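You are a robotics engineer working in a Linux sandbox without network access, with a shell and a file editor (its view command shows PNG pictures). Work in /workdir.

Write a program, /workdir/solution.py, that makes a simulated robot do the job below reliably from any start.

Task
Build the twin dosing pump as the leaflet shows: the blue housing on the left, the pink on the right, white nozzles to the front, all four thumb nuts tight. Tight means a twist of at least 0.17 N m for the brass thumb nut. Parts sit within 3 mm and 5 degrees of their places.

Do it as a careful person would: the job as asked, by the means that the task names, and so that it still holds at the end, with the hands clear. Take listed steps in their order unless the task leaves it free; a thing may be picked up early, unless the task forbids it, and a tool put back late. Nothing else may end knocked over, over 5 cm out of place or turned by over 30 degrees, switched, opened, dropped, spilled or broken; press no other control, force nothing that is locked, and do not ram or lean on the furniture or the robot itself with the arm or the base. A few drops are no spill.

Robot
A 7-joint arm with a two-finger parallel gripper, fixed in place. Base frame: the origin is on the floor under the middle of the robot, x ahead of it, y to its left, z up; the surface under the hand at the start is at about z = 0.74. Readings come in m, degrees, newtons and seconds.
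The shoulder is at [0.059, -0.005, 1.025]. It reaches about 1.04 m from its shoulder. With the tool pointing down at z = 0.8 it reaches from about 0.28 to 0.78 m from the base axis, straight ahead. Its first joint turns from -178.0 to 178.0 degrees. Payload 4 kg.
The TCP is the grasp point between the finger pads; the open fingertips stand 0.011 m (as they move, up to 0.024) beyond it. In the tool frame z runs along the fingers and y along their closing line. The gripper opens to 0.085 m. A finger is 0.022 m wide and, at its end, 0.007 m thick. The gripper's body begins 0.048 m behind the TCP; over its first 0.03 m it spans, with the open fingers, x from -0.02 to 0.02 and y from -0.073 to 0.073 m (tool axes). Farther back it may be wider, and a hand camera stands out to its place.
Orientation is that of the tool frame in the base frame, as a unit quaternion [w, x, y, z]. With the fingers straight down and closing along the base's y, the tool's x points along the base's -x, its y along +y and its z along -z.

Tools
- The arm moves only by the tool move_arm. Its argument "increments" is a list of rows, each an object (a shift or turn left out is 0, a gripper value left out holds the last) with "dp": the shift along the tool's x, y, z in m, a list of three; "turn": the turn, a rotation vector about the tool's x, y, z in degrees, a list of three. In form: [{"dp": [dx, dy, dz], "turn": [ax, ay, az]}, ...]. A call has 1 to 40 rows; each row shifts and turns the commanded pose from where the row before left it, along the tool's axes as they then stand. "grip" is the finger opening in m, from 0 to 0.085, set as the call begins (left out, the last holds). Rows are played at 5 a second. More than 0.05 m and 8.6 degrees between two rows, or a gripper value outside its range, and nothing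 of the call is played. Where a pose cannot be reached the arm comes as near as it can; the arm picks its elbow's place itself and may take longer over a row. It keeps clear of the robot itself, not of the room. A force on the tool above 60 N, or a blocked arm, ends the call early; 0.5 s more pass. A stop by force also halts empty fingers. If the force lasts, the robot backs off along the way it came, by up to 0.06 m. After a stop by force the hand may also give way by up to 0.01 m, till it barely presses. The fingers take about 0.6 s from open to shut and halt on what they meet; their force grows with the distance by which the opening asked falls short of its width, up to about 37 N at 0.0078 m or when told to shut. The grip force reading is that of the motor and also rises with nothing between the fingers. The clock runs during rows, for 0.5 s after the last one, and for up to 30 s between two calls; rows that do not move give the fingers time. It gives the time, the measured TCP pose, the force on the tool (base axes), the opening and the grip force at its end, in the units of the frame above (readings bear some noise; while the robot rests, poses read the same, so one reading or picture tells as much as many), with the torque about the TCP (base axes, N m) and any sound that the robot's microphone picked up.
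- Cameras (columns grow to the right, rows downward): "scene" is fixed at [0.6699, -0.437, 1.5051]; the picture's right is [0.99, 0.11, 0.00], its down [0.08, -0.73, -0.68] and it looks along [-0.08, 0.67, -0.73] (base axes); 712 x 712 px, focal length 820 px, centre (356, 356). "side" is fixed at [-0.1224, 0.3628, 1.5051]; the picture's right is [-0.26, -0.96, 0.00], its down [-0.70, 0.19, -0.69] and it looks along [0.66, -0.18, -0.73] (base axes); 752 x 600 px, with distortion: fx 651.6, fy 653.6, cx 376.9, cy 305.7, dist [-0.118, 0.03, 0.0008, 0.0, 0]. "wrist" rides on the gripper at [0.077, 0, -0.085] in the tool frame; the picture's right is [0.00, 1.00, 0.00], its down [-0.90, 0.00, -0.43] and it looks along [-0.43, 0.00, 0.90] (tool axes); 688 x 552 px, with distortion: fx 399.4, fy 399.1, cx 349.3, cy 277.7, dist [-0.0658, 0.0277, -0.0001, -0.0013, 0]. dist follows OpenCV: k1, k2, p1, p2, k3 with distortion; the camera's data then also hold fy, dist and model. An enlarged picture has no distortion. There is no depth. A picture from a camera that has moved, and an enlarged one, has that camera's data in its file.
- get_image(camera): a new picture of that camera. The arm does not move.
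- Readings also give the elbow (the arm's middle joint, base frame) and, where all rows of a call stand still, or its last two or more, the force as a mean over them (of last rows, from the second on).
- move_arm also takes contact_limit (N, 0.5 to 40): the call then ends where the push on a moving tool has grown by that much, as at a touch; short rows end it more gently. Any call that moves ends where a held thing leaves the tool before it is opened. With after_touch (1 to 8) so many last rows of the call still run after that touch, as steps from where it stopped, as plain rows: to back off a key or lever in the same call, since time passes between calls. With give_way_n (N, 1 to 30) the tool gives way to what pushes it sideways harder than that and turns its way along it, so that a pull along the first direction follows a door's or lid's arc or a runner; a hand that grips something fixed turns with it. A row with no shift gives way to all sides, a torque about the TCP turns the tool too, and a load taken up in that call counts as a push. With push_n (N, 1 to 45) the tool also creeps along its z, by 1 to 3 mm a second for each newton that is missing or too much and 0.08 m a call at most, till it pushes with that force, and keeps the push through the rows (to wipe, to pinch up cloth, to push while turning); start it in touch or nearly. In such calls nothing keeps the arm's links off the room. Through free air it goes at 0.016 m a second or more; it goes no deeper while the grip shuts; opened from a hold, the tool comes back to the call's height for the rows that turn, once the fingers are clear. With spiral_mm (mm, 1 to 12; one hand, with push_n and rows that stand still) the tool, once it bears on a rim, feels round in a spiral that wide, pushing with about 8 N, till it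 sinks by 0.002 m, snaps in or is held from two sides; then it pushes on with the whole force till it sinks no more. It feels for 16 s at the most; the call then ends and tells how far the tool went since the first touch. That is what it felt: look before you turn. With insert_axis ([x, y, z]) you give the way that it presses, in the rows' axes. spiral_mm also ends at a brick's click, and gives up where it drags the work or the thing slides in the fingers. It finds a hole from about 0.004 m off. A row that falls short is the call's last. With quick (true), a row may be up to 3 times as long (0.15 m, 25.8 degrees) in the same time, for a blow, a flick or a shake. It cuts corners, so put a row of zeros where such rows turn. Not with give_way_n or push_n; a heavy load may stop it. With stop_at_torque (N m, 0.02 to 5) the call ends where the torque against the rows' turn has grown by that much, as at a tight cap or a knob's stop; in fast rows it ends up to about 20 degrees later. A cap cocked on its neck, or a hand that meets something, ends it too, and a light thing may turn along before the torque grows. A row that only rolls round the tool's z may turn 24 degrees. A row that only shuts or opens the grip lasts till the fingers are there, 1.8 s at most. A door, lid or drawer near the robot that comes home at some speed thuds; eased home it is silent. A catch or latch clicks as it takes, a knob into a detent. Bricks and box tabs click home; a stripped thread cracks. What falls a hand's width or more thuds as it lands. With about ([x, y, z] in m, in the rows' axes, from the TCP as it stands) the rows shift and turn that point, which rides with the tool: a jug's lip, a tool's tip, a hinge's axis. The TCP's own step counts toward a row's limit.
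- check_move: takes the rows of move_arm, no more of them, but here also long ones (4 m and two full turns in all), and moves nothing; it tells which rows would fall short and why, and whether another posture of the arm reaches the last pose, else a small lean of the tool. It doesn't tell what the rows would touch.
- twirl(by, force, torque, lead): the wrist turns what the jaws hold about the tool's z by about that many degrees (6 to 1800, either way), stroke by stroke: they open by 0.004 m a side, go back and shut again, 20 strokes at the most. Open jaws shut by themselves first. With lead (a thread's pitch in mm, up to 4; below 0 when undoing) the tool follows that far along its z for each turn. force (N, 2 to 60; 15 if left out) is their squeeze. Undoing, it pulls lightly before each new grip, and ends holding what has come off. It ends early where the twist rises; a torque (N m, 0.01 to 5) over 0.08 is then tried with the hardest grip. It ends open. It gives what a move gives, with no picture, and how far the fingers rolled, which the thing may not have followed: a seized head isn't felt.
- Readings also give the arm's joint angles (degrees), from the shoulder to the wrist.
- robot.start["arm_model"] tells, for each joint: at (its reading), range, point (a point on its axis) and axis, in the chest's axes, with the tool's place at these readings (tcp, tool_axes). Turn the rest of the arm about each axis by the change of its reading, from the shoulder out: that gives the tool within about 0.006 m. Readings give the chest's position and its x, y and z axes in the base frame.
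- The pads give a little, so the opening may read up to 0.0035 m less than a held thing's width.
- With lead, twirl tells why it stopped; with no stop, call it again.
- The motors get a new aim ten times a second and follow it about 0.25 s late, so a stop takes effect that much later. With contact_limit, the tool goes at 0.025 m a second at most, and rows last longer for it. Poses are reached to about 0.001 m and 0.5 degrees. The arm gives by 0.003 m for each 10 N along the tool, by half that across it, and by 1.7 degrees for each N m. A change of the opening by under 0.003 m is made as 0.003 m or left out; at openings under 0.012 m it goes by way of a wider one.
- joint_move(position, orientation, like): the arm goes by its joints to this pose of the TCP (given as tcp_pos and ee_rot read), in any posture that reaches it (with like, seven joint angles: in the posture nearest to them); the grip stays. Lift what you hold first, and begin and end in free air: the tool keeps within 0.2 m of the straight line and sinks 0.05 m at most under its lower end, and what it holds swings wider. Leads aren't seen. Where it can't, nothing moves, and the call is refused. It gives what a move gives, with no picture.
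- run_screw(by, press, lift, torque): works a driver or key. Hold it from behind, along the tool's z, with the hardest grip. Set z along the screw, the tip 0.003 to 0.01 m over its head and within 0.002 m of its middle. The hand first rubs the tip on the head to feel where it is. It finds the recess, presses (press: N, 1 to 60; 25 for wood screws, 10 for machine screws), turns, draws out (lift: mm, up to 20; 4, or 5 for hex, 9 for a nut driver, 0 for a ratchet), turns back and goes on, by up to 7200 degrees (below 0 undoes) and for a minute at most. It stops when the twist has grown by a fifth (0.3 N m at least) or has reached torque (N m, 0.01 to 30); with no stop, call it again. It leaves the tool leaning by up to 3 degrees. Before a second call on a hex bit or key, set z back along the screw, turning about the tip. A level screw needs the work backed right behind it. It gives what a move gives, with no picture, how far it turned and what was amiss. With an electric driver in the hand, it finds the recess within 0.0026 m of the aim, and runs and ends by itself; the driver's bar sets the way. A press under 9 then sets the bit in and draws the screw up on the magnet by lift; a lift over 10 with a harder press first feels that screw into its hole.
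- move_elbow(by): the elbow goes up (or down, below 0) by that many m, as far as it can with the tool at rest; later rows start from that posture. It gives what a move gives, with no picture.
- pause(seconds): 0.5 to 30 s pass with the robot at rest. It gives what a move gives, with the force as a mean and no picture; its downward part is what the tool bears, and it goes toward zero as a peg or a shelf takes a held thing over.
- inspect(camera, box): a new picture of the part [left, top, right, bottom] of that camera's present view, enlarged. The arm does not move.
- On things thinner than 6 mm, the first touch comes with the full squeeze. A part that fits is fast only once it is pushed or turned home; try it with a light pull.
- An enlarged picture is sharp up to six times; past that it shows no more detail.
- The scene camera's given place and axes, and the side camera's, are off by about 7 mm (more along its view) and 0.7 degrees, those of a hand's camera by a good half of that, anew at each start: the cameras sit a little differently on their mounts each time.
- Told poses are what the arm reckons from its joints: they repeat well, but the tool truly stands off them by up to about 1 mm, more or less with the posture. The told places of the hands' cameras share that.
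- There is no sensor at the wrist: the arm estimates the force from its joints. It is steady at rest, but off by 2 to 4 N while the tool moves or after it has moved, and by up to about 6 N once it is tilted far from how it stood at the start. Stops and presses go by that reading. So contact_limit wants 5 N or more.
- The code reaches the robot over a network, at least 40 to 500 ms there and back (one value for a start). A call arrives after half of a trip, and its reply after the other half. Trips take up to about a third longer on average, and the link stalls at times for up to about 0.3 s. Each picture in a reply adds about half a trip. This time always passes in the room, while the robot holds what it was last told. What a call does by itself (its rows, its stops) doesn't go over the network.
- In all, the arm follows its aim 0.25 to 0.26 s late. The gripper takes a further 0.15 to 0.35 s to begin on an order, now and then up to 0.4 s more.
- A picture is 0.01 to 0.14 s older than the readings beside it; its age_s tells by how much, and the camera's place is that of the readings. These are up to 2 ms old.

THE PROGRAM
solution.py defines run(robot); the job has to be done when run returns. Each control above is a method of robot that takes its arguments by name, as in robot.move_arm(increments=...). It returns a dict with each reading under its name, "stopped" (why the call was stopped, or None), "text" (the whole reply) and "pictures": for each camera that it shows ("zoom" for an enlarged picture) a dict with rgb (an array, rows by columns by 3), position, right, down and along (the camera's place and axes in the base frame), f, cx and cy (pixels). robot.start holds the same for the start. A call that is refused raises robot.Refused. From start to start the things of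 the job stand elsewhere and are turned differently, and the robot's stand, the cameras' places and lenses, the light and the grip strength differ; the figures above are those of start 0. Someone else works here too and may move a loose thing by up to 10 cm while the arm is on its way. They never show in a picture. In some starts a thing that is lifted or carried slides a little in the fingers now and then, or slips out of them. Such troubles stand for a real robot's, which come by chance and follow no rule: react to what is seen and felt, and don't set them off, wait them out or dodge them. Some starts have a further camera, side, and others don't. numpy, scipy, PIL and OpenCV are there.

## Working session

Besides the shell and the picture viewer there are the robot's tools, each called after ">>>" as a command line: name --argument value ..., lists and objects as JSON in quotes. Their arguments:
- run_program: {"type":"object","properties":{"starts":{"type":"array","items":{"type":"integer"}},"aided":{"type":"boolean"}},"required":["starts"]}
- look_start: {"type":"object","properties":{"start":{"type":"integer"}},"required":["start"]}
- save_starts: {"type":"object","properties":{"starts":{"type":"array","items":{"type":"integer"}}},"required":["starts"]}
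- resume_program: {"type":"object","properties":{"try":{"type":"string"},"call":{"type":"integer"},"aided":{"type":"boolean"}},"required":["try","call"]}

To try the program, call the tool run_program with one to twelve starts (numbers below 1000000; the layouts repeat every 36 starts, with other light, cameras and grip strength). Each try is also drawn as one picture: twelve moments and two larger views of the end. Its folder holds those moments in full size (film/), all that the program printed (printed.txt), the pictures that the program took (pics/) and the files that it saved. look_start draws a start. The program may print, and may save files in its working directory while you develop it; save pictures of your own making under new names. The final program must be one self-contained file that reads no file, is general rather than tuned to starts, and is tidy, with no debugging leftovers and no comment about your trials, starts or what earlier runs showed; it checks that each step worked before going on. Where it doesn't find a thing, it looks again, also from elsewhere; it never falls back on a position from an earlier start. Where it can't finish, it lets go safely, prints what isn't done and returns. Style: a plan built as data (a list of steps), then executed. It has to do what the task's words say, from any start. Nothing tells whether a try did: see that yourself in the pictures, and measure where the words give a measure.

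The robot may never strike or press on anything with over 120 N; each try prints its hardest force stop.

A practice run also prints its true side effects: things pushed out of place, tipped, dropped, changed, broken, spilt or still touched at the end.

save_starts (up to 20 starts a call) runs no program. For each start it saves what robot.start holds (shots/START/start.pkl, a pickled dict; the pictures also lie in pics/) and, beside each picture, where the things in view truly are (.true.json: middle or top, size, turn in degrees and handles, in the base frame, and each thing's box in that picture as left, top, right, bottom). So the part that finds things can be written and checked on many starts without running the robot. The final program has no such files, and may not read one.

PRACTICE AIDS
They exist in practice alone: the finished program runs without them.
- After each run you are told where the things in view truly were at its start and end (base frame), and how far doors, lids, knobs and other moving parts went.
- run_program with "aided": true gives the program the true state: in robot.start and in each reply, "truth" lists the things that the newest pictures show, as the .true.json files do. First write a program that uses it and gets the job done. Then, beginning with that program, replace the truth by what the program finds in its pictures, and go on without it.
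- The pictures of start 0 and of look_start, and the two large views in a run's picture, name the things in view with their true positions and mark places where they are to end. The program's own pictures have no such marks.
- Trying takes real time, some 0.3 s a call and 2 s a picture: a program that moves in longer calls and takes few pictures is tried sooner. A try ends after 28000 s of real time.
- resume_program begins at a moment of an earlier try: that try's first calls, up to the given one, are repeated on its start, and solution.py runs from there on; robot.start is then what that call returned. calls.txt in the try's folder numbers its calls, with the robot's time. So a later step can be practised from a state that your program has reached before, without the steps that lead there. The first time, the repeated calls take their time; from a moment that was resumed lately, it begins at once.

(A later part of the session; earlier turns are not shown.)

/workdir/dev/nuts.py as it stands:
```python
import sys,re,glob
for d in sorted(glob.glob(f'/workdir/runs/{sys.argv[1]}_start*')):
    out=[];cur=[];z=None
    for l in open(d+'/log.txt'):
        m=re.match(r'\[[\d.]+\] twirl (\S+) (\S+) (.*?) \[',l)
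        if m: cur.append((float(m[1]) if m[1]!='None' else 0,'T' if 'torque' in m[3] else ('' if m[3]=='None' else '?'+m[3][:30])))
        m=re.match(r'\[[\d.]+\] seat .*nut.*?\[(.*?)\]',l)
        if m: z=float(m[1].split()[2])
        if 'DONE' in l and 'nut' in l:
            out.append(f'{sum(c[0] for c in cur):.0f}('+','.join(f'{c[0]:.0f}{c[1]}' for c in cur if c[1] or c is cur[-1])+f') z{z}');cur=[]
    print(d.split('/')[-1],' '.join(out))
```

>>> run_program --starts '[121,124,125,126,127,128,129,130,131,132,134,135]'

```text
start 121: the program ran to its end; ended at 808 s after 500 calls; force stops 0; side effects: none; picture: runs/031_start121/film.png
truly, at the start (base frame, m): pump drive middle [0.438, 0.287, 0.796], turned 6.0 degrees; rotor middle [0.308, 0.421, 0.759], turned -45.0 degrees; roller middle [0.249, 0.544, 0.752], turned -55.0 degrees; roller middle [0.272, 0.457, 0.752], turned 40.0 degrees; roller middle [0.184, 0.422, 0.748], turned -142.0 degrees; roller middle [0.195, 0.477, 0.752], turned -82.0 degrees; roller cage middle [0.368, 0.481, 0.751], turned -45.0 degrees; blue pump housing middle [0.409, 0.557, 0.775], turned -45.0 degrees; rotor middle [0.59, 0.138, 0.759], turned -45.0 degrees; roller middle [0.699, 0.09, 0.752], turned 141.0 degrees; roller middle [0.803, 0.098, 0.752], turned 82.0 degrees; roller middle [0.701, 0.016, 0.752], turned -113.0 degrees; roller middle [0.609, -0.021, 0.748], turned 148.0 degrees; roller cage middle [0.651, 0.198, 0.751], turned -45.0 degrees; pink pump housing middle [0.727, 0.239, 0.775], turned -45.0 degrees; brass thumb nut middle [0.301, 0.583, 0.75], turned -45.0 degrees
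truly, at the end (base frame, m): pump drive middle [0.438, 0.287, 0.796], turned 6.0 degrees; rotor middle [0.383, 0.281, 0.812], turned -83.0 degrees; roller middle [0.385, 0.263, 0.813], turned -110.0 degrees; roller middle [0.401, 0.283, 0.813], turned 79.0 degrees; roller middle [0.365, 0.279, 0.813], turned -117.0 degrees; roller middle [0.38, 0.299, 0.813], turned 7.0 degrees; roller cage middle [0.384, 0.281, 0.828], turned -83.0 degrees; blue pump housing middle [0.409, 0.557, 0.775], turned -45.0 degrees; rotor middle [0.494, 0.293, 0.812], turned 10.0 degrees; roller middle [0.512, 0.295, 0.813], turned -124.0 degrees; roller middle [0.497, 0.275, 0.813], turned 57.0 degrees; roller middle [0.492, 0.31, 0.813], turned -97.0 degrees; roller middle [0.477, 0.29, 0.813], turned -110.0 degrees; roller cage middle [0.313, 0.488, 0.751], turned 0.0 degrees; pink pump housing middle [0.727, 0.239, 0.775], turned -45.0 degrees; brass thumb nut middle [0.301, 0.583, 0.75], turned -45.0 degrees
Stopped: the right rotor cannot be made out. Not done: cage of the right rotor, blue housing, pink housing, front thumb nut on the left, back thumb nut on the left, front thumb nut on the right, back thumb nut on the right

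start 124: the program ran to its end; ended at 1681 s after 778 calls; force stops 0; side effects: none; picture: runs/031_start124/film.png
truly, at the start (base frame, m): pump drive middle [0.447, -0.163, 0.796], turned -51.0 degrees; rotor middle [0.415, 0.03, 0.759], turned -90.0 degrees; roller middle [0.535, 0.209, 0.752], turned -1.0 degrees; roller middle [0.495, 0.199, 0.752], turned 104.0 degrees; roller middle [0.447, 0.155, 0.752], turned 5.0 degrees; roller middle [0.592, 0.115, 0.752], turned 55.0 degrees; roller cage middle [0.5, 0.03, 0.751], turned -90.0 degrees; blue pump housing middle [0.583, 0.055, 0.775], turned -90.0 degrees; rotor middle [0.41, -0.369, 0.759], turned -87.0 degrees; roller middle [0.306, -0.441, 0.748], turned 76.0 degrees; roller middle [0.582, -0.546, 0.752], turned 38.0 degrees; roller middle [0.305, -0.409, 0.748], turned 89.0 degrees; roller middle [0.355, -0.518, 0.748], turned 175.0 degrees; roller cage middle [0.495, -0.364, 0.751], turned -87.0 degrees; pink pump housing middle [0.579, -0.385, 0.775], turned -87.0 degrees; brass thumb nut middle [0.525, 0.15, 0.75], turned -90.0 degrees
truly, at the end (base frame, m): pump drive middle [0.446, -0.163, 0.796], turned -52.0 degrees; rotor middle [0.411, -0.119, 0.812], turned -142.0 degrees; roller middle [0.467, -0.219, 0.813], turned -117.0 degrees; roller middle [0.425, -0.108, 0.813], turned 29.0 degrees; roller middle [0.422, -0.133, 0.813], turned 15.0 degrees; roller middle [0.4, -0.105, 0.813], turned 5.0 degrees; roller cage middle [0.411, -0.119, 0.828], turned -142.0 degrees; blue pump housing middle [0.408, -0.122, 0.824], turned -52.0 degrees; rotor middle [0.481, -0.207, 0.812], turned -51.0 degrees; roller middle [0.492, -0.222, 0.813], turned 172.0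 degrees; roller middle [0.495, -0.196, 0.813], turned 75.0 degrees; roller middle [0.397, -0.13, 0.813], turned 124.0 degrees; roller middle [0.469, -0.193, 0.813], turned -132.0 degrees; roller cage middle [0.48, -0.207, 0.828], turned -51.0 degrees; pink pump housing middle [0.477, -0.21, 0.824], turned -52.0 degrees; brass thumb nut middle [0.371, -0.114, 0.848], turned -103.0 degrees

start 125: the program ran to its end; ended at 1576 s after 722 calls; force stops 0; side effects: none; picture: runs/031_start125/film.png
truly, at the start (base frame, m): pump drive middle [0.423, -0.144, 0.796], turned 172.0 degrees; rotor middle [0.415, 0.08, 0.759], turned -90.0 degrees; roller middle [0.47, 0.203, 0.752], turned 64.0 degrees; roller middle [0.32, 0.192, 0.748], turned -121.0 degrees; roller middle [0.486, 0.242, 0.752], turned -46.0 degrees; roller middle [0.447, 0.304, 0.748], turned 168.0 degrees; roller cage middle [0.5, 0.08, 0.751], turned -90.0 degrees; blue pump housing middle [0.583, 0.105, 0.775], turned -90.0 degrees; rotor middle [0.421, -0.308, 0.759], turned -91.0 degrees; roller middle [0.417, -0.472, 0.752], turned 100.0 degrees; roller middle [0.51, -0.456, 0.752], turned -69.0 degrees; roller middle [0.351, -0.358, 0.748], turned 86.0 degrees; roller middle [0.539, -0.391, 0.752], turned 80.0 degrees; roller cage middle [0.506, -0.309, 0.751], turned -91.0 degrees; pink pump housing middle [0.589, -0.335, 0.775], turned -91.0 degrees; brass thumb nut middle [0.525, 0.2, 0.75], turned -90.0 degrees
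truly, at the end (base frame, m): pump drive middle [0.423, -0.144, 0.796], turned 171.0 degrees; rotor middle [0.368, -0.136, 0.812], turned -99.0 degrees; roller middle [0.481, -0.134, 0.813], turned 12.0 degrees; roller middle [0.35, -0.133, 0.813], turned 105.0 degrees; roller middle [0.365, -0.154, 0.813], turned -85.0 degrees; roller middle [0.371, -0.119, 0.813], turned 122.0 degrees; roller cage middle [0.368, -0.137, 0.828], turned -99.0 degrees; blue pump housing middle [0.479, -0.147, 0.824], turned 171.0 degrees; rotor middle [0.478, -0.152, 0.812], turned -9.0 degrees; roller middle [0.386, -0.138, 0.813], turned 58.0 degrees; roller middle [0.476, -0.17, 0.813], turned -33.0 degrees; roller middle [0.461, -0.15, 0.813], turned 0.0 degrees; roller middle [0.496, -0.155, 0.813], turned 69.0 degrees; roller cage middle [0.478, -0.153, 0.828], turned -99.0 degrees; pink pump housing middle [0.368, -0.131, 0.824], turned 171.0 degrees; brass thumb nut middle [0.4, -0.112, 0.848], turned -111.0 degrees

start 126: the program ran to its end; ended at 1609 s after 708 calls; force stops 0; side effects: none; picture: runs/031_start126/film.png
truly, at the start (base frame, m): pump drive middle [0.408, -0.132, 0.796], turned 166.0 degrees; rotor middle [0.365, 0.08, 0.759], turned -90.0 degrees; roller middle [0.55, 0.257, 0.752], turned -157.0 degrees; roller middle [0.448, 0.19, 0.752], turned -96.0 degrees; roller middle [0.4, 0.322, 0.748], turned 91.0 degrees; roller middle [0.378, 0.161, 0.752], turned 74.0 degrees; roller cage middle [0.45, 0.08, 0.751], turned -90.0 degrees; blue pump housing middle [0.533, 0.105, 0.775], turned -90.0 degrees; rotor middle [0.365, -0.32, 0.759], turned -90.0 degrees; roller middle [0.449, -0.371, 0.752], turned -76.0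 degrees; roller middle [0.397, -0.428, 0.752], turned 17.0 degrees; roller middle [0.354, -0.418, 0.752], turned -38.0 degrees; roller middle [0.255, -0.498, 0.748], turned -132.0 degrees; roller cage middle [0.45, -0.32, 0.751], turned -90.0 degrees; pink pump housing middle [0.533, -0.345, 0.775], turned -90.0 degrees; brass thumb nut middle [0.496, 0.213, 0.75], turned 21.0 degrees
truly, at the end (base frame, m): pump drive middle [0.408, -0.132, 0.796], turned 166.0 degrees; rotor middle [0.354, -0.119, 0.812], turned -104.0 degrees; roller middle [0.35, -0.136, 0.813], turned 158.0 degrees; roller middle [0.336, -0.114, 0.813], turned 132.0 degrees; roller middle [0.359, -0.102, 0.813], turned 13.0 degrees; roller middle [0.467, -0.129, 0.813], turned 38.0 degrees; roller cage middle [0.354, -0.119, 0.828], turned -104.0 degrees; blue pump housing middle [0.464, -0.141, 0.824], turned 166.0 degrees; rotor middle [0.463, -0.146, 0.812], turned -15.0 degrees; roller middle [0.446, -0.141, 0.813], turned -132.0 degrees; roller middle [0.48, -0.151, 0.813], turned -29.0 degrees; roller middle [0.458, -0.164, 0.813], turned -13.0 degrees; roller middle [0.372, -0.123, 0.813], turned -172.0 degrees; roller cage middle [0.463, -0.146, 0.828], turned -105.0 degrees; pink pump housing middle [0.355, -0.114, 0.824], turned 166.0 degrees; brass thumb nut middle [0.388, -0.098, 0.848], turned 18.0 degrees

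start 127: the program ran to its end; ended at 765 s after 435 calls; force stops 0; side effects: pump blue rotor on the floor; picture: runs/031_start127/film.png
truly, at the start (base frame, m): pump drive middle [0.551, 0.045, 0.796], turned -163.0 degrees; rotor middle [0.469, 0.279, 0.759], turned -90.0 degrees; roller middle [0.451, 0.409, 0.752], turned -14.0 degrees; roller middle [0.435, 0.455, 0.752], turned 3.0 degrees; roller middle [0.489, 0.357, 0.752], turned 90.0 degrees; roller middle [0.576, 0.433, 0.752], turned -162.0 degrees; roller cage middle [0.554, 0.279, 0.751], turned -90.0 degrees; blue pump housing middle [0.637, 0.305, 0.775], turned -90.0 degrees; rotor middle [0.479, -0.109, 0.759], turned -94.0 degrees; roller middle [0.406, -0.271, 0.748], turned -109.0 degrees; roller middle [0.529, -0.298, 0.752], turned -168.0 degrees; roller middle [0.607, -0.288, 0.752], turned -147.0 degrees; roller middle [0.676, -0.301, 0.752], turned 32.0 degrees; roller cage middle [0.563, -0.115, 0.751], turned -94.0 degrees; pink pump housing middle [0.645, -0.145, 0.775], turned -94.0 degrees; brass thumb nut middle [0.578, 0.399, 0.75], turned -90.0 degrees
truly, at the end (base frame, m): pump drive middle [0.551, 0.045, 0.796], turned -163.0 degrees; rotor middle [0.146, -0.152, 0.066], turned 87.0 degrees; roller middle [0.451, 0.409, 0.752], turned -14.0 degrees; roller middle [0.435, 0.455, 0.752], turned 3.0 degrees; roller middle [0.489, 0.357, 0.752], turned 90.0 degrees; roller middle [0.576, 0.433, 0.752], turned -162.0 degrees; roller cage middle [0.554, 0.279, 0.751], turned -90.0 degrees; blue pump housing middle [0.637, 0.305, 0.775], turned -90.0 degrees; rotor middle [0.605, 0.061, 0.812], turned -73.0 degrees; roller middle [0.406,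 -0.271, 0.748], turned -109.0 degrees; roller middle [0.529, -0.298, 0.752], turned -168.0 degrees; roller middle [0.607, -0.288, 0.752], turned -147.0 degrees; roller middle [0.676, -0.301, 0.752], turned 32.0 degrees; roller cage middle [0.563, -0.115, 0.751], turned -94.0 degrees; pink pump housing middle [0.645, -0.145, 0.775], turned -94.0 degrees; brass thumb nut middle [0.578, 0.399, 0.75], turned -90.0 degrees
Stopped: no rotor was found. Not done: right rotor, roller 1 of the left rotor, roller 2 of the left rotor, roller 3 of the left rotor, roller 4 of the left rotor, roller 1 of the right rotor, roller 2 of the right rotor, roller 3 of the right rotor, roller 4 of the right rotor, cage of the left rotor, cage of the right rotor, blue housing, pink housing, front thumb nut on the left, back thumb nut on the left, front thumb nut on the right, back thumb nut on the right

start 128: the program ran to its end; ended at 1687 s after 778 calls; force stops 0; side effects: none; picture: runs/031_start128/film.png
truly, at the start (base frame, m): pump drive middle [0.392, -0.238, 0.796], turned 177.0 degrees; rotor middle [0.365, -0.02, 0.759], turned -90.0 degrees; roller middle [0.432, 0.024, 0.752], turned -169.0 degrees; roller middle [0.421, 0.136, 0.752], turned -11.0 degrees; roller middle [0.527, 0.166, 0.752], turned -16.0 degrees; roller middle [0.283, 0.058, 0.748], turned -1.0 degrees; roller cage middle [0.45, -0.02, 0.751], turned -90.0 degrees; blue pump housing middle [0.533, 0.005, 0.775], turned -90.0 degrees; rotor middle [0.365, -0.42, 0.759], turned -90.0 degrees; roller middle [0.552, -0.608, 0.752], turned 157.0 degrees; roller middle [0.461, -0.465, 0.752], turned -80.0 degrees; roller middle [0.327, -0.505, 0.752], turned 36.0 degrees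; roller middle [0.3, -0.562, 0.748], turned 145.0 degrees; roller cage middle [0.45, -0.42, 0.751], turned -90.0 degrees; pink pump housing middle [0.533, -0.445, 0.775], turned -90.0 degrees; brass thumb nut middle [0.475, 0.1, 0.75], turned -90.0 degrees
truly, at the end (base frame, m): pump drive middle [0.392, -0.239, 0.796], turned 177.0 degrees; rotor middle [0.336, -0.236, 0.812], turned -93.0 degrees; roller middle [0.354, -0.237, 0.813], turned 92.0 degrees; roller middle [0.318, -0.235, 0.813], turned -128.0 degrees; roller middle [0.337, -0.218, 0.813], turned -83.0 degrees; roller middle [0.448, -0.224, 0.813], turned -59.0 degrees; roller cage middle [0.336, -0.236, 0.828], turned -93.0 degrees; blue pump housing middle [0.448, -0.236, 0.824], turned 177.0 degrees; rotor middle [0.447, -0.241, 0.812], turned -4.0 degrees; roller middle [0.335, -0.254, 0.813], turned 83.0 degrees; roller middle [0.429, -0.24, 0.813], turned -98.0 degrees; roller middle [0.465, -0.243, 0.813], turned 4.0 degrees; roller middle [0.446, -0.26, 0.813], turned 129.0 degrees; roller cage middle [0.447, -0.242, 0.828], turned -94.0 degrees; pink pump housing middle [0.336, -0.231, 0.824], turned 177.0 degrees; brass thumb nut middle [0.477, -0.214, 0.848], turned -96.0 degrees

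start 129: the program ran to its end; ended at 1677 s after 740 calls; force stops 0; side effects: none; picture: runs/031_start129/film.png
truly, at the start (base frame, m): pump drive middle [0.455, -0.273, 0.796], turned 14.0 degrees; rotor middle [0.415, -0.12, 0.759], turned -90.0 degrees; roller middle [0.49, 0.018, 0.752], turned 149.0 degrees; roller middle [0.358, 0.021, 0.748], turned 159.0 degrees; roller middle [0.392, 0.054, 0.752], turned -124.0 degrees; roller middle [0.512, 0.069, 0.752], turned -118.0 degrees; roller cage middle [0.5, -0.12, 0.751], turned -90.0 degrees; blue pump housing middle [0.583, -0.095, 0.775], turned -90.0 degrees; rotor middle [0.415, -0.52, 0.759], turned -90.0 degrees; roller middle [0.477, -0.677, 0.752], turned -120.0 degrees; roller middle [0.311, -0.683, 0.748], turned -126.0 degrees; roller middle [0.476, -0.57, 0.752], turned -67.0 degrees; roller middle [0.338, -0.579, 0.748], turned 163.0 degrees; roller cage middle [0.5, -0.52, 0.751], turned -90.0 degrees; pink pump housing middle [0.583, -0.545, 0.775], turned -90.0 degrees; brass thumb nut middle [0.525, 0.0, 0.75], turned -90.0 degrees
truly, at the end (base frame, m): pump drive middle [0.455, -0.274, 0.796], turned 14.0 degrees; rotor middle [0.4, -0.288, 0.812], turned -166.0 degrees; roller middle [0.405, -0.305, 0.813], turned -176.0 degrees; roller middle [0.397, -0.27, 0.813], turned 48.0 degrees; roller middle [0.492, -0.266, 0.813], turned 170.0 degrees; roller middle [0.526, -0.255, 0.813], turned 79.0 degrees; roller cage middle [0.401, -0.287, 0.828], turned -76.0 degrees; blue pump housing middle [0.402, -0.292, 0.824], turned 14.0 degrees; rotor middle [0.509, -0.26, 0.812], turned 17.0 degrees; roller middle [0.504, -0.243, 0.813], turned -40.0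 degrees; roller middle [0.514, -0.277, 0.813], turned -56.0 degrees; roller middle [0.417, -0.283, 0.813], turned -115.0 degrees; roller middle [0.383, -0.292, 0.813], turned 121.0 degrees; roller cage middle [0.51, -0.26, 0.828], turned -73.0 degrees; pink pump housing middle [0.511, -0.264, 0.824], turned 14.0 degrees; brass thumb nut middle [0.421, -0.253, 0.848], turned -26.0 degrees

start 130: the program ran to its end; ended at 1767 s after 768 calls; force stops 0; side effects: none; picture: runs/031_start130/film.png
truly, at the start (base frame, m): pump drive middle [0.59, 0.215, 0.796], turned 114.0 degrees; rotor middle [0.414, 0.315, 0.759], turned -45.0 degrees; roller middle [0.424, 0.443, 0.752], turned 34.0 degrees; roller middle [0.214, 0.38, 0.748], turned 68.0 degrees; roller middle [0.282, 0.315, 0.748], turned 54.0 degrees; roller middle [0.376, 0.586, 0.748], turned 45.0 degrees; roller cage middle [0.474, 0.375, 0.751], turned -45.0 degrees; blue pump housing middle [0.515, 0.451, 0.775], turned -45.0 degrees; rotor middle [0.703, 0.052, 0.759], turned -50.0 degrees; roller middle [0.758, -0.062, 0.752], turned 17.0 degrees; roller middle [0.863, -0.061, 0.752], turned 58.0 degrees; roller middle [0.8, -0.096, 0.752], turned 105.0 degrees; roller middle [0.709, -0.07, 0.748], turned -167.0 degrees; roller cage middle [0.768, 0.107, 0.751], turned -50.0 degrees; pink pump housing middle [0.848, 0.142, 0.775], turned -50.0 degrees; brass thumb nut middle [0.407, 0.477, 0.75], turned -45.0 degrees
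truly, at the end (base frame, m): pump drive middle [0.59, 0.215, 0.796], turned 114.0 degrees; rotor middle [0.568, 0.266, 0.812], turned -66.0 degrees; roller middle [0.561, 0.282, 0.813], turned -15.0 degrees; roller middle [0.552, 0.258, 0.813], turned 128.0 degrees; roller middle [0.575, 0.249, 0.813], turned 16.0 degrees; roller cage middle [0.568, 0.266, 0.828], turned -66.0 degrees; blue pump housing middle [0.618, 0.166, 0.824], turned 114.0 degrees; rotor middle [0.613, 0.164, 0.812], turned -66.0 degrees; roller middle [0.621, 0.147, 0.813], turned 18.0 degrees; roller middle [0.63, 0.171, 0.813], turned 69.0 degrees; roller middle [0.598, 0.157, 0.813], turned 12.0 degrees; roller middle [0.607, 0.18, 0.813], turned -162.0 degrees; roller cage middle [0.614, 0.164, 0.828], turned -66.0 degrees; pink pump housing middle [0.572, 0.268, 0.824], turned 114.0 degrees; brass thumb nut middle [0.605, 0.252, 0.848], turned -41.0 degrees; brass thumb nut middle [0.53, 0.281, 0.848], turned 2.0 degrees

start 131: the program ran to its end; ended at 1985 s after 804 calls; force stops 0; side effects: none; picture: runs/031_start131/film.png
truly, at the start (base frame, m): pump drive middle [0.397, -0.117, 0.796], turned 120.0 degrees; rotor middle [0.422, 0.083, 0.759], turned -92.0 degrees; roller middle [0.316, 0.189, 0.748], turned 169.0 degrees; roller middle [0.475, 0.242, 0.752], turned 130.0 degrees; roller middle [0.405, 0.275, 0.752], turned 0.0 degrees; roller middle [0.477, 0.159, 0.752], turned 106.0 degrees; roller cage middle [0.507, 0.08, 0.751], turned -92.0 degrees; blue pump housing middle [0.591, 0.101, 0.775], turned -92.0 degrees; rotor middle [0.435, -0.314, 0.759], turned -91.0 degrees; roller middle [0.326, -0.353, 0.748], turned 105.0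 degrees; roller middle [0.525, -0.377, 0.752], turned 89.0 degrees; roller middle [0.33, -0.454, 0.748], turned 129.0 degrees; roller middle [0.611, -0.475, 0.752], turned 39.0 degrees; roller cage middle [0.52, -0.315, 0.751], turned -91.0 degrees; pink pump housing middle [0.603, -0.341, 0.775], turned -91.0 degrees; brass thumb nut middle [0.527, 0.181, 0.75], turned -80.0 degrees
truly, at the end (base frame, m): pump drive middle [0.396, -0.118, 0.796], turned 120.0 degrees; rotor middle [0.368, -0.07, 0.812], turned -152.0 degrees; roller middle [0.36, -0.054, 0.813], turned 167.0 degrees; roller middle [0.377, -0.085, 0.813], turned 159.0 degrees; roller middle [0.352, -0.078, 0.813], turned -156.0 degrees; roller middle [0.439, -0.157, 0.813], turned 71.0 degrees; roller cage middle [0.368, -0.07, 0.828], turned -152.0 degrees; blue pump housing middle [0.428, -0.163, 0.824], turned 120.0 degrees; rotor middle [0.424, -0.166, 0.812], turned -61.0 degrees; roller middle [0.415, -0.151, 0.813], turned -170.0 degrees; roller middle [0.433, -0.182, 0.813], turned 163.0 degrees; roller middle [0.408, -0.175, 0.813], turned 126.0 degrees; roller middle [0.383, -0.061, 0.813], turned 31.0 degrees; roller cage middle [0.423, -0.166, 0.828], turned -61.0 degrees; pink pump housing middle [0.372, -0.067, 0.824], turned 120.0 degrees; brass thumb nut middle [0.407, -0.08, 0.848], turned 179.0 degrees

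start 132: the program ran to its end; ended at 1650 s after 758 calls; force stops 0; side effects: none; picture: runs/031_start132/film.png
truly, at the start (base frame, m): pump drive middle [0.472, -0.147, 0.796], turned 175.0 degrees; rotor middle [0.415, 0.03, 0.759], turned -90.0 degrees; roller middle [0.321, 0.138, 0.748], turned -141.0 degrees; roller middle [0.48, 0.198, 0.752], turned -120.0 degrees; roller middle [0.329, 0.068, 0.748], turned 173.0 degrees; roller middle [0.517, 0.208, 0.752], turned -154.0 degrees; roller cage middle [0.5, 0.03, 0.751], turned -90.0 degrees; blue pump housing middle [0.583, 0.055, 0.775], turned -90.0 degrees; rotor middle [0.415, -0.37, 0.759], turned -90.0 degrees; roller middle [0.354, -0.51, 0.748], turned -27.0 degrees; roller middle [0.357, -0.459, 0.748], turned 117.0 degrees; roller middle [0.39, -0.524, 0.752], turned 87.0 degrees; roller middle [0.446, -0.529, 0.752], turned 5.0 degrees; roller cage middle [0.5, -0.37, 0.751], turned -90.0 degrees; pink pump housing middle [0.583, -0.395, 0.775], turned -90.0 degrees; brass thumb nut middle [0.525, 0.131, 0.75], turned -63.0 degrees
truly, at the end (base frame, m): pump drive middle [0.472, -0.147, 0.796], turned 175.0 degrees; rotor middle [0.528, -0.152, 0.812], turned -95.0 degrees; roller middle [0.399, -0.14, 0.813], turned 91.0 degrees; roller middle [0.435, -0.144, 0.813], turned 112.0 degrees; roller middle [0.51, -0.15, 0.813], turned 63.0 degrees; roller middle [0.53, -0.134, 0.813], turned 146.0 degrees; roller cage middle [0.527, -0.152, 0.828], turned -96.0 degrees; blue pump housing middle [0.528, -0.147, 0.824], turned 174.0 degrees; rotor middle [0.417, -0.142, 0.812], turned -6.0 degrees; roller middle [0.415, -0.16, 0.813], turned -39.0 degrees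; roller middle [0.546, -0.154, 0.813], turned -176.0 degrees; roller middle [0.419, -0.124, 0.813], turned 86.0 degrees; roller middle [0.526, -0.17, 0.813], turned 38.0 degrees; roller cage middle [0.417, -0.142, 0.828], turned -97.0 degrees; pink pump housing middle [0.417, -0.137, 0.824], turned 174.0 degrees; brass thumb nut middle [0.559, -0.127, 0.848], turned -69.0 degrees

start 134: the program ran to its end; ended at 1824 s after 827 calls; force stops 0; side effects: none; picture: runs/031_start134/film.png
truly, at the start (base frame, m): pump drive middle [0.553, 0.315, 0.796], turned -168.0 degrees; rotor middle [0.378, 0.421, 0.759], turned -45.0 degrees; roller middle [0.286, 0.556, 0.752], turned 170.0 degrees; roller middle [0.348, 0.515, 0.752], turned -2.0 degrees; roller middle [0.219, 0.46, 0.748], turned -71.0 degrees; roller middle [0.28, 0.509, 0.752], turned -140.0 degrees; roller cage middle [0.439, 0.481, 0.751], turned -45.0 degrees; blue pump housing middle [0.48, 0.557, 0.775], turned -45.0 degrees; rotor middle [0.671, 0.144, 0.759], turned -46.0 degrees; roller middle [0.837, 0.103, 0.752], turned 35.0 degrees; roller middle [0.75, 0.149, 0.752], turned 70.0 degrees; roller middle [0.68, 0.034, 0.748], turned 142.0 degrees; roller middle [0.637, 0.045, 0.748], turned 121.0 degrees; roller cage middle [0.732, 0.203, 0.751], turned -46.0 degrees; pink pump housing middle [0.809, 0.244, 0.775], turned -46.0 degrees; brass thumb nut middle [0.371, 0.583, 0.75], turned -45.0 degrees
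truly, at the end (base frame, m): pump drive middle [0.553, 0.315, 0.796], turned -168.0 degrees; rotor middle [0.608, 0.326, 0.812], turned -78.0 degrees; roller middle [0.502, 0.286, 0.813], turned 128.0 degrees; roller middle [0.605, 0.344, 0.813], turned -21.0 degrees; roller middle [0.517, 0.307, 0.813], turned -42.0 degrees; roller middle [0.481, 0.299, 0.813], turned -110.0 degrees; roller cage middle [0.499, 0.303, 0.828], turned -78.0 degrees; blue pump housing middle [0.607, 0.332, 0.824], turned -168.0 degrees; rotor middle [0.499, 0.303, 0.812], turned 12.0 degrees; roller middle [0.495, 0.321, 0.813], turned 97.0 degrees; roller middle [0.591, 0.323, 0.813], turned 159.0 degrees; roller middle [0.612, 0.309, 0.813], turned 123.0 degrees; roller middle [0.626, 0.33, 0.813], turned -147.0 degrees; roller cage middle [0.608, 0.326, 0.828], turned 12.0 degrees; pink pump housing middle [0.498, 0.308, 0.824], turned -168.0 degrees; brass thumb nut middle [0.521, 0.337, 0.848], turned -28.0 degrees

start 135: the program ran to its end; ended at 1734 s after 750 calls; force stops 0; side effects: none; picture: runs/031_start135/film.png
truly, at the start (base frame, m): pump drive middle [0.384, -0.234, 0.796], turned 31.0 degrees; rotor middle [0.365, -0.02, 0.759], turned -90.0 degrees; roller middle [0.301, 0.075, 0.748], turned 13.0 degrees; roller middle [0.416, 0.168, 0.752], turned 20.0 degrees; roller middle [0.543, 0.17, 0.752], turned 177.0 degrees; roller middle [0.279, 0.202, 0.748], turned -102.0 degrees; roller cage middle [0.45, -0.02, 0.751], turned -90.0 degrees; blue pump housing middle [0.533, 0.005, 0.775], turned -90.0 degrees; rotor middle [0.365, -0.42, 0.759], turned -90.0 degrees; roller middle [0.26, -0.544, 0.748], turned 176.0 degrees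; roller middle [0.33, -0.578, 0.752], turned -21.0 degrees; roller middle [0.407, -0.585, 0.752], turned -11.0 degrees; roller middle [0.249, -0.491, 0.748], turned 63.0 degrees; roller cage middle [0.45, -0.42, 0.751], turned -90.0 degrees; pink pump housing middle [0.533, -0.445, 0.775], turned -90.0 degrees; brass thumb nut middle [0.462, 0.075, 0.75], turned -56.0 degrees
truly, at the end (base frame, m): pump drive middle [0.384, -0.234, 0.796], turned 31.0 degrees; rotor middle [0.432, -0.206, 0.812], turned -149.0 degrees; roller middle [0.327, -0.247, 0.813], turned 36.0 degrees; roller middle [0.447, -0.197, 0.813], turned -127.0 degrees; roller middle [0.422, -0.19, 0.813], turned -19.0 degrees; roller middle [0.441, -0.221, 0.813], turned 131.0 degrees; roller cage middle [0.432, -0.206, 0.828], turned -149.0 degrees; blue pump housing middle [0.339, -0.267, 0.824], turned 31.0 degrees; rotor middle [0.336, -0.263, 0.812], turned -151.0 degrees; roller middle [0.321, -0.272, 0.813], turned -172.0 degrees; roller middle [0.345, -0.279, 0.813], turned -38.0 degrees; roller middle [0.417, -0.215, 0.813], turned -8.0 degrees; roller middle [0.352, -0.254, 0.813], turned 78.0 degrees; roller cage middle [0.336, -0.263, 0.828], turned -61.0 degrees; pink pump housing middle [0.435, -0.209, 0.824], turned 31.0 degrees; brass thumb nut middle [0.346, -0.224, 0.848], turned -34.0 degrees
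```

```bash
cd /workdir/runs; for d in 031_start*; do echo "== $d $(grep -c ' DONE' $d/log.txt) done"; grep -E "RETRY|DROP|SHIFTED|WORKED IN|RUNFAIL|UNWOUND|BUG|RETRIEVED" $d/log.txt | cut -c1-150 | head -9; done; cd ../dev; python3 nuts.py 031 | tail -20
```

```text
== 031_start121 11 done
[609.4] WORKED IN -10.61 stopped in row 3: it sank and bears again, or is held from two sides; the commanded pose is now the measured one
[615.8] RETRY Trouble the roller 4 of the right rotor is not in its seat
[655.7] retrieve RETRIEVED roller 4 of the right rotor in seat cpu 20.9
[725.7] RETRY Trouble the right rotor cannot be made out
[733.9] RETRY Trouble the right rotor cannot be made out
[742.1] RETRY Trouble the right rotor cannot be made out
[750.3] RETRY Trouble the right rotor cannot be made out
[758.7] RETRY Trouble the right rotor cannot be made out
[767.0] RETRY Trouble the right rotor cannot be made out
== 031_start124 18 done
[1151.3] RUNFAIL [  97.77 -240.61    6.22    0.02   -0.02 -113.75] [-41.9, 57.2, 13.5, 39.3, -11.3, 84.2, 5.4] 101.6192594914155 [ 0.1  53.07] stopped
[1151.3] RETRY Trouble a move was stopped: stopped in row 5: the held thing left the tool; the commanded pose is now the measured one
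[1153.4] DROP thumb nut [ 524.66 -479.75  887.92]
[1175.9] retrieve RETRIEVED front thumb nut on the right  cpu 11.9
== 031_start125 18 done
== 031_start126 18 done
[672.1] WORKED IN -0.29 stopped in row 3: it sank and bears again, or is held from two sides; the commanded pose is now the measured one
== 031_start127 1 done
[147.1] RUNFAIL [ 0.1  56.6  13.66  0.44  0.13 -3.48] [16.9, 22.7, 13.5, 105.4, -6.6, 52.8, 43.3] 47.83178347385876 [ 0.37 49.76] stopped in row 13: t
[147.1] RETRY Trouble a move was stopped: stopped in row 13: the held thing left the tool; the commanded pose is now the measured one
[149.1] DROP rotor [466.7   50.57 904.26]
[746.8] RETRY DeadEnd no rotor was found
== 031_start128 18 done
[226.3] RETRY Trouble the roller is not where it was
== 031_start129 18 done
== 031_start130 18 done
== 031_start131 18 done
[164.4] RETRY Trouble the rotor is not where it was
[1292.2] RUNFAIL [117.94 271.76   7.13  -0.02   0.12 -55.1 ] [14.2, 30.9, -6.8, 91.3, 4.3, 58.0, -2.4] 94.0845323135074 [ 0.1  46.85] stopped in row 6
[1292.2] RETRY Trouble a move was stopped: stopped in row 6: the held thing left the tool; the commanded pose is now the measured one
[1294.6] DROP thumb nut [516.77 155.2  888.73]
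[1486.3] retrieve RETRIEVED front thumb nut on the right  cpu 51.1
== 031_start132 18 done
[196.8] RETRY Trouble the roller is not where it was
== 031_start134 18 done
[9.1] UNWOUND [-42.1, 39.5, -92.6, 85.1, 39.8, 95.3, 133.3] [5.4, 18.8, -1.6, 70.1, 0.6, 91.0, -0.4]
[105.0] RETRY Trouble the rotor is not where it was
[933.3] RUNFAIL [ 0.27  0.19  0.27  0.01 -0.01  0.  ] [12.6, 75.7, -2.8, 22.1, 3.8, 58.2, -2.5] -1.3355296608183949 [ 0.75 57.74] stopped in row 5: th
[933.3] RETRY Trouble a move was stopped: stopped in row 5: the held thing left the tool; the commanded pose is now the measured one
[936.5] DROP thumb nut [892.78 189.37 781.84]
[1089.5] retrieve RETRIEVED back thumb nut on the left  cpu 46.2
== 031_start135 18 done
[145.7] RETRY Trouble the rotor is not where it was
[1003.5] WORKED IN -1.03 stopped in row 3: it sank and bears again, or is held from two sides; the commanded pose is now the measured one
031_start121 
031_start124 2233(254T,29T) z1.7 2163(212T,1T) z1.78 2168(216T,2T) z1.39 2121(170T,1T) z1.34
031_start125 2201(240T,11T) z1.22 2179(212T,17T) z1.55 2209(248T,11T) z1.33 2148(181T,17T) z1.49
031_start126 2201(240T,11T) z1.85 2118(166T,2T) z1.87 2174(222T,2T) z1.87 2236(166T,1T,29T) z1.36
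031_start127 
031_start128 2207(240T,17T) z1.79 2117(166T,1T) z1.57 2183(222T,11T) z1.34 2148(197T,1T) z1.31
031_start129 2224(263T,11T) z1.18 2151(200T,1T) z1.82 2213(252T,11T) z1.37 2156(184T,22T) z1.62
031_start130 2195(234T,11T) z1.0 2145(194T,1T) z1.47 2195(234T,11T) z0.63 2155(203T,2T) z1.23
031_start131 2206(239T,17T) z1.69 2155(204T,1T) z1.25 2199(247T,2T) z1.04 2167(206T,11T) z1.32
031_start132 2204(252T,2T) z1.04 2152(200T,2T) z1.65 2189(222T,17T) z1.55 2298(167T,1T,90) z1.33
031_start134 2184(223T,11T) z1.81 2139(187T,2T) z1.64 2180(219T,11T) z1.91 2169(209T,10T) z1.49
031_start135 2174(222T,2T) z1.0 2141(159T,32T) z1.44 2167(215T,2T) z1.45 2181(181T,50T) z1.58
```

```bash
cd /workdir/runs && grep -n "left rotor DONE" 031_start127/log.txt | head -1; awk '/do left rotor DONE/{f=1} f' 031_start127/log.txt | head -40 | cut -c1-230; echo; awk '/cage of the left rotor DONE/{f=1} f' 031_start121/log.txt | head -44 | cut -c1-170; grep -E "follow_part|seat" 031_start121/log.txt | tail -32 | head -18| cut -c1-150
```

```text
121:[124.4] do left rotor DONE joints [11.7, 42.4, 9.5, 80.1, -7.5, 58.3, 46.7] [ 0.04 58.01] cpu 1.9
[124.4] do left rotor DONE joints [11.7, 42.4, 9.5, 80.1, -7.5, 58.3, 46.7] [ 0.04 58.01] cpu 1.9
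[124.4] hold rotor twist -4 tilt 0 rel [ 0.    0.   22.34] w 50 cost 0.5 cpu 0.2
[128.4]   fit63 look_at rotor [-0.28 -0.61  0.12  0.1  -0.07  0.03] 0.88/216 [469.9 278.8 744.1] 0.3
[128.4] hold rotor twist -4 tilt 0 rel [ 0.    0.   22.34] w 50 cost 0.5 cpu 0.2
[134.3] feel left 0.7 [1.5, -0.4, 0.6]  cpu 0.0
[134.3]   fit64 look_at rotor [ 0.05  0.17 -0.02  0.12 -0.03 -0.01] 0.92/216 [470. 279. 744.] 0.3
[136.0] feel left 0.4 [2.0, -0.5, 1.2]  cpu 0.0
[139.6] feel left 0.4 [1.4, -1.2, 0.6]  cpu 0.0
[142.2] set_grip 0 -> 49.6 37.9 N [1.3, -1.3, 0.7] cpu 0.0
[143.9]   fit65 locate_held rotor [-0.16  0.38 -0.24  0.03  0.22  0.06] 0.83/188 [469.6 278.9 773.6] 0.2
[147.1] STOPPED stopped in row 13: the held thing left the tool; the commanded pose is now the measured one [0.5, -0.2, 0.5] 0.0288 [0.4667, 0.0516, 0.9115]
[147.1] SOUND None thud
[147.1] RUNFAIL [ 0.1  56.6  13.66  0.44  0.13 -3.48] [16.9, 22.7, 13.5, 105.4, -6.6, 52.8, 43.3] 47.83178347385876 [ 0.37 49.76] stopped in row 13: the held thing left the tool; the commanded pose is now the measured one
[147.1] TROUBLE in do a move was stopped: stopped in row 13: the held thing left the tool; the commanded pose is now the measured one
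[147.1] RETRY Trouble a move was stopped: stopped in row 13: the held thing left the tool; the commanded pose is now the measured one
[149.1] SOUND None thud
[149.1] DROP rotor [466.7   50.57 904.26]
[152.2]   lead 0.93 [497.61  32.78 792.95] 0.86/79/78 178
[152.2]   lead 0.91 [502.6   32.57 821.95] 0.85/80/78 178
[152.2]   lead 0.72 [502.7   32.73 841.65] 0.84/79/80 179
[152.2]   lead 0.81 [241.21 100.55 740.02] 0.50/168/168 132
[152.2]   lead 0.81 [241.21 100.55 740.02] 0.46/186/178 48
[152.2]   lead 0.81 [241.21 100.55 740.02] 0.24/107/108 133
[152.2]   lead 0.72 [321.81  37.67 740.02] 0.47/174/174 57
[152.2]   lead 0.72 [321.81  37.67 740.02] 0.44/177/178 123
[152.2]   lead 0.72 [321.81  37.67 740.02] 0.42/179/179 123
[152.2]   lead 0.7 [289.99   2.08 740.02] 0.84/74/74 123
[152.2]   lead 0.73 [253.79 -80.57 740.02] 0.22/170/169 50
[152.2]   lead 0.73 [253.79 -80.57 740.02] 0.20/188/188 130
[152.2]   lead 0.73 [253.79 -80.57 740.02] 0.14/139/160 140
[152.2]   lead 0.7 [272.76 101.23 740.02] 0.47/178/181 48
[152.2]   lead 0.7 [272.76 101.23 740.02] 0.39/203/190 132
[152.2]   lead 0.7 [272.76 101.23 740.02] 0.16/89/88 140
[176.1]   ex 1
[176.1] examine rotor 0.60/159/285 [499.22  29.07 798.17] 179 False
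[176.1] examine rotor 0.54/78/291 [499.19  29.17 797.94] 176 False
[176.1] examine rotor 0.00/0/280 [499.28  29.14 795.95] 178 False
[176.1] examine rotor 0.00/0/281 [499.27  29.17 796.07] 178 False
[176.1] examine rotor 0.00/0/284 [499.11  28.54 794.71] 178 False
[176.1] examine rotor 0.00/0/277 [499.26  29.2  794.54] 178 False

[699.1] do cage of the left rotor DONE joints [34.9, 26.7, -8.4, 103.1, 4.9, 50.4, -8.5] [ 0.02 50.05] cpu 1.5
[699.1] hold roller cage twist -19 tilt 0 rel [ 0.    0.   32.08] w 14.9 cost 0.3 cpu 0.2
[704.0]   fit142 look_at roller cage [-0.67  0.01 -0.   -0.01 -0.02  0.02] 0.98/155 [649.9 198.2 744. ] 45.0
[704.0] hold roller cage twist -4 tilt 0 rel [ 0.    0.   32.08] w 14.9 cost 0.3 cpu 0.2
[712.9] feel left 0.4 [0.6, 0.9, -0.1]  cpu 0.0
[712.9]   fit143 look_at roller cage [-0.13  0.27 -0.19  0.04 -0.1  -0.02] 0.98/119 [649.8 198.5 743.8] 45.0
[715.1] feel left 0.9 [1.0, 1.7, 0.6]  cpu 0.0
[717.2] feel left 0.4 [0.2, 1.4, -0.4]  cpu 0.0
[719.9] set_grip 0 -> 14.9 33.9 N [0.3, 1.6, -0.2] cpu 0.0
[721.7]   fit144 locate_held roller cage [-0.3   0.04 -0.31  0.13 -0.03 -0.2 ] 0.95/85 [649.7 198.5 773.6] 45.0
[725.7]   fit145 locate_held roller cage [-0.04  0.01  0.07  0.18 -0.06  0.05] 0.92/85 [472.3 251.1 874.3] 93.4
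[725.7]   fit146 follow_drive drive [-0.2  -0.21 -0.69 -0.   -0.   -0.1 ] 0.71/204 [437.8 286.7 739.3] 6.2
[725.7]   fit147 follow_part shape [-0.07 -0.02  0.19  0.07 -0.02 -0.22] 0.32/466 [493.6 292.7 796.5] 3.2
[725.7] TROUBLE in do the right rotor cannot be made out
[725.7] RETRY Trouble the right rotor cannot be made out
[733.9]   fit148 locate_held roller cage [ 0.08  0.01 -0.13 -0.14  0.1   0.04] 0.94/85 [452.6 313.6 875.3] 3.6
[733.9]   fit149 follow_drive drive [ 0.12 -0.01 -0.42 -0.   -0.01 -0.04] 0.76/223 [437.9 286.7 739.5] 6.2
[733.9]   fit150 follow_part shape [-0.63 -0.43  0.05  0.01 -0.02  1.93] 0.32/455 [493.2 292.3 796.7] 5.3
[733.9] TROUBLE in do the right rotor cannot be made out
[733.9] RETRY Trouble the right rotor cannot be made out
[742.1]   fit151 locate_held roller cage [-0.06 -0.01  0.12  0.12 -0.06  0.01] 0.91/85 [472.8 250.9 875.1] 93.3
[742.1]   fit152 follow_drive drive [-0.    0.07 -0.82 -0.   -0.    0.02] 0.70/202 [437.9 286.8 739.1] 6.2
[742.1]   fit153 follow_part shape [-0.24 -0.14  0.17  0.05 -0.03  0.35] 0.29/468 [493.5 292.7 796.4] 3.8
[742.1] TROUBLE in do the right rotor cannot be made out
[742.1] RETRY Trouble the right rotor cannot be made out
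[750.3]   fit154 locate_held roller cage [ 0.04  0.01 -0.11 -0.12  0.02  0.06] 0.96/85 [452.3 314.3 874.8] 3.4
[750.3]   fit155 follow_drive drive [-0.07  0.07 -0.39 -0.   -0.01 -0.01] 0.79/222 [437.8 286.8 739.6] 6.2
[750.3]   fit156 follow_part shape [-0.56 -0.42  0.02  0.02 -0.01  1.66] 0.32/455 [493.2 292.4 796.7] 5.1
[750.3] TROUBLE in do the right rotor cannot be made out
[750.3] RETRY Trouble the right rotor cannot be made out
[758.7]   fit157 locate_held roller cage [-0.04 -0.01  0.11  0.12 -0.03 -0.  ] 0.91/85 [472.9 250.6 875. ] 93.5
[758.7]   fit158 follow_drive drive [-0.08 -0.1  -0.4  -0.   -0.    0.01] 0.71/204 [437.7 286.7 739.6] 6.2
[758.7]   fit159 follow_part shape [-0.04 -0.01  0.2   0.07 -0.01 -0.28] 0.31/463 [493.6 292.8 796.8] 3.2
[758.7] TROUBLE in do the right rotor cannot be made out
[758.7] RETRY Trouble the right rotor cannot be made out
[767.0]   fit160 locate_held roller cage [ 0.04  0.01 -0.11 -0.1   0.03  0.05] 0.96/85 [451.9 314.2 875.4] 3.4
[767.0]   fit161 follow_drive drive [-0.18  0.22 -0.25 -0.   -0.01 -0.01] 0.77/220 [437.5 287.  739.7] 6.2
[767.0]   fit162 follow_part shape [-0.54 -0.44  0.01  0.01 -0.01  1.5 ] 0.34/455 [492.9 292.5 796.8] 4.9
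[767.0] TROUBLE in do the right rotor cannot be made out
[767.0] RETRY Trouble the right rotor cannot be made out
[775.2]   fit163 locate_held roller cage [-0.04 -0.01  0.13  0.09 -0.03 -0.  ] 0.91/85 [472.6 251.1 875. ] 93.0
[775.2]   fit164 follow_drive drive [ 0.57 -0.26 -0.68 -0.01 -0.   -0.01] 0.65/219 [438.1 286.7 739.3] 6.2
[775.2]   fit165 follow_part shape [-0.07 -0.05  0.2   0.06 -0.02 -0.32] 0.31/465 [494.  292.7 796.6] 3.1
[775.2] TROUBLE in do the right rotor cannot be made out
[348.1] seat roller 3 of the left rotor [-0.14  0.13  0.15  0.    0.   -2.5 ]
[391.9]   fit97 follow_part shape [ 0.09 -0.19  0.16  0.04  0.   -0.71] 0.70/403 [382.4 281.  797.1] 5.9
[406.9]   fit99 follow_part shape [ 0.23  0.2   0.1  -0.   -0.   -0.02] 0.98/65 [384.5 263.3 805.1] 5.9
[406.9] seat roller 4 of the left rotor [ 0.23  0.2   0.1   0.    0.   -0.02]
[434.0]   fit105 follow_part shape [-0.07 -0.21  0.01 -0.   -0.03  0.04] 0.74/197 [493.8 292.7 796.8] 6.1
[450.4]   fit107 follow_part shape [ 0.34  0.44  0.25 -0.   -0.01 -0.16] 1.00/65 [512. 295. 805.] 5.9
[450.4] seat roller 1 of the right rotor [ 0.34  0.44  0.25  0.    0.   -0.16]
[478.7]   fit114 follow_part shape [-0.02  0.01 -0.04  0.02 -0.02 -0.2 ] 0.79/262 [493.7 292.9 797. ] 5.9
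[495.1]   fit116 follow_part shape [ 0.3   0.47  0.04 -0.01 -0.    0.1 ] 0.98/65 [476.1 291.5 805. ] 6.0
[495.1] seat roller 2 of the right rotor [0.3  0.47 0.04 0.   0.   0.1 ]
[532.2]   fit122 follow_part shape [ 0.11  0.01 -0.01  0.01 -0.02 -0.48] 0.75/345 [494.1 292.9 796.9] 5.4
[547.6]   fit124 follow_part shape [ 0.01  0.26  0.15 -0.01 -0.   -0.  ] 0.97/63 [492.4 311.1 805. ] 5.4
[547.6] seat roller 3 of the right rotor [ 0.01  0.26  0.15  0.    0.   -0.  ]
[592.0]   fit130 follow_part shape [-0.19 -0.24 -0.13  0.06 -0.   -2.04] 0.71/387 [493.6 292.6 797. ] 3.4
[615.8]   fit132 follow_part shape [-0.18  0.55  0.54  0.01 -0.   -0.02] 0.17/78 [494.4 275.2 805.4] 3.3
[615.8] seat roller 4 of the right rotor [ 0.  0.  0.  0.  0. -0.]
[615.8] TROUBLE in do the roller 4 of the right rotor is not in its seat
[615.8] RETRY Trouble the roller 4 of the right rotor is not in its seat
```

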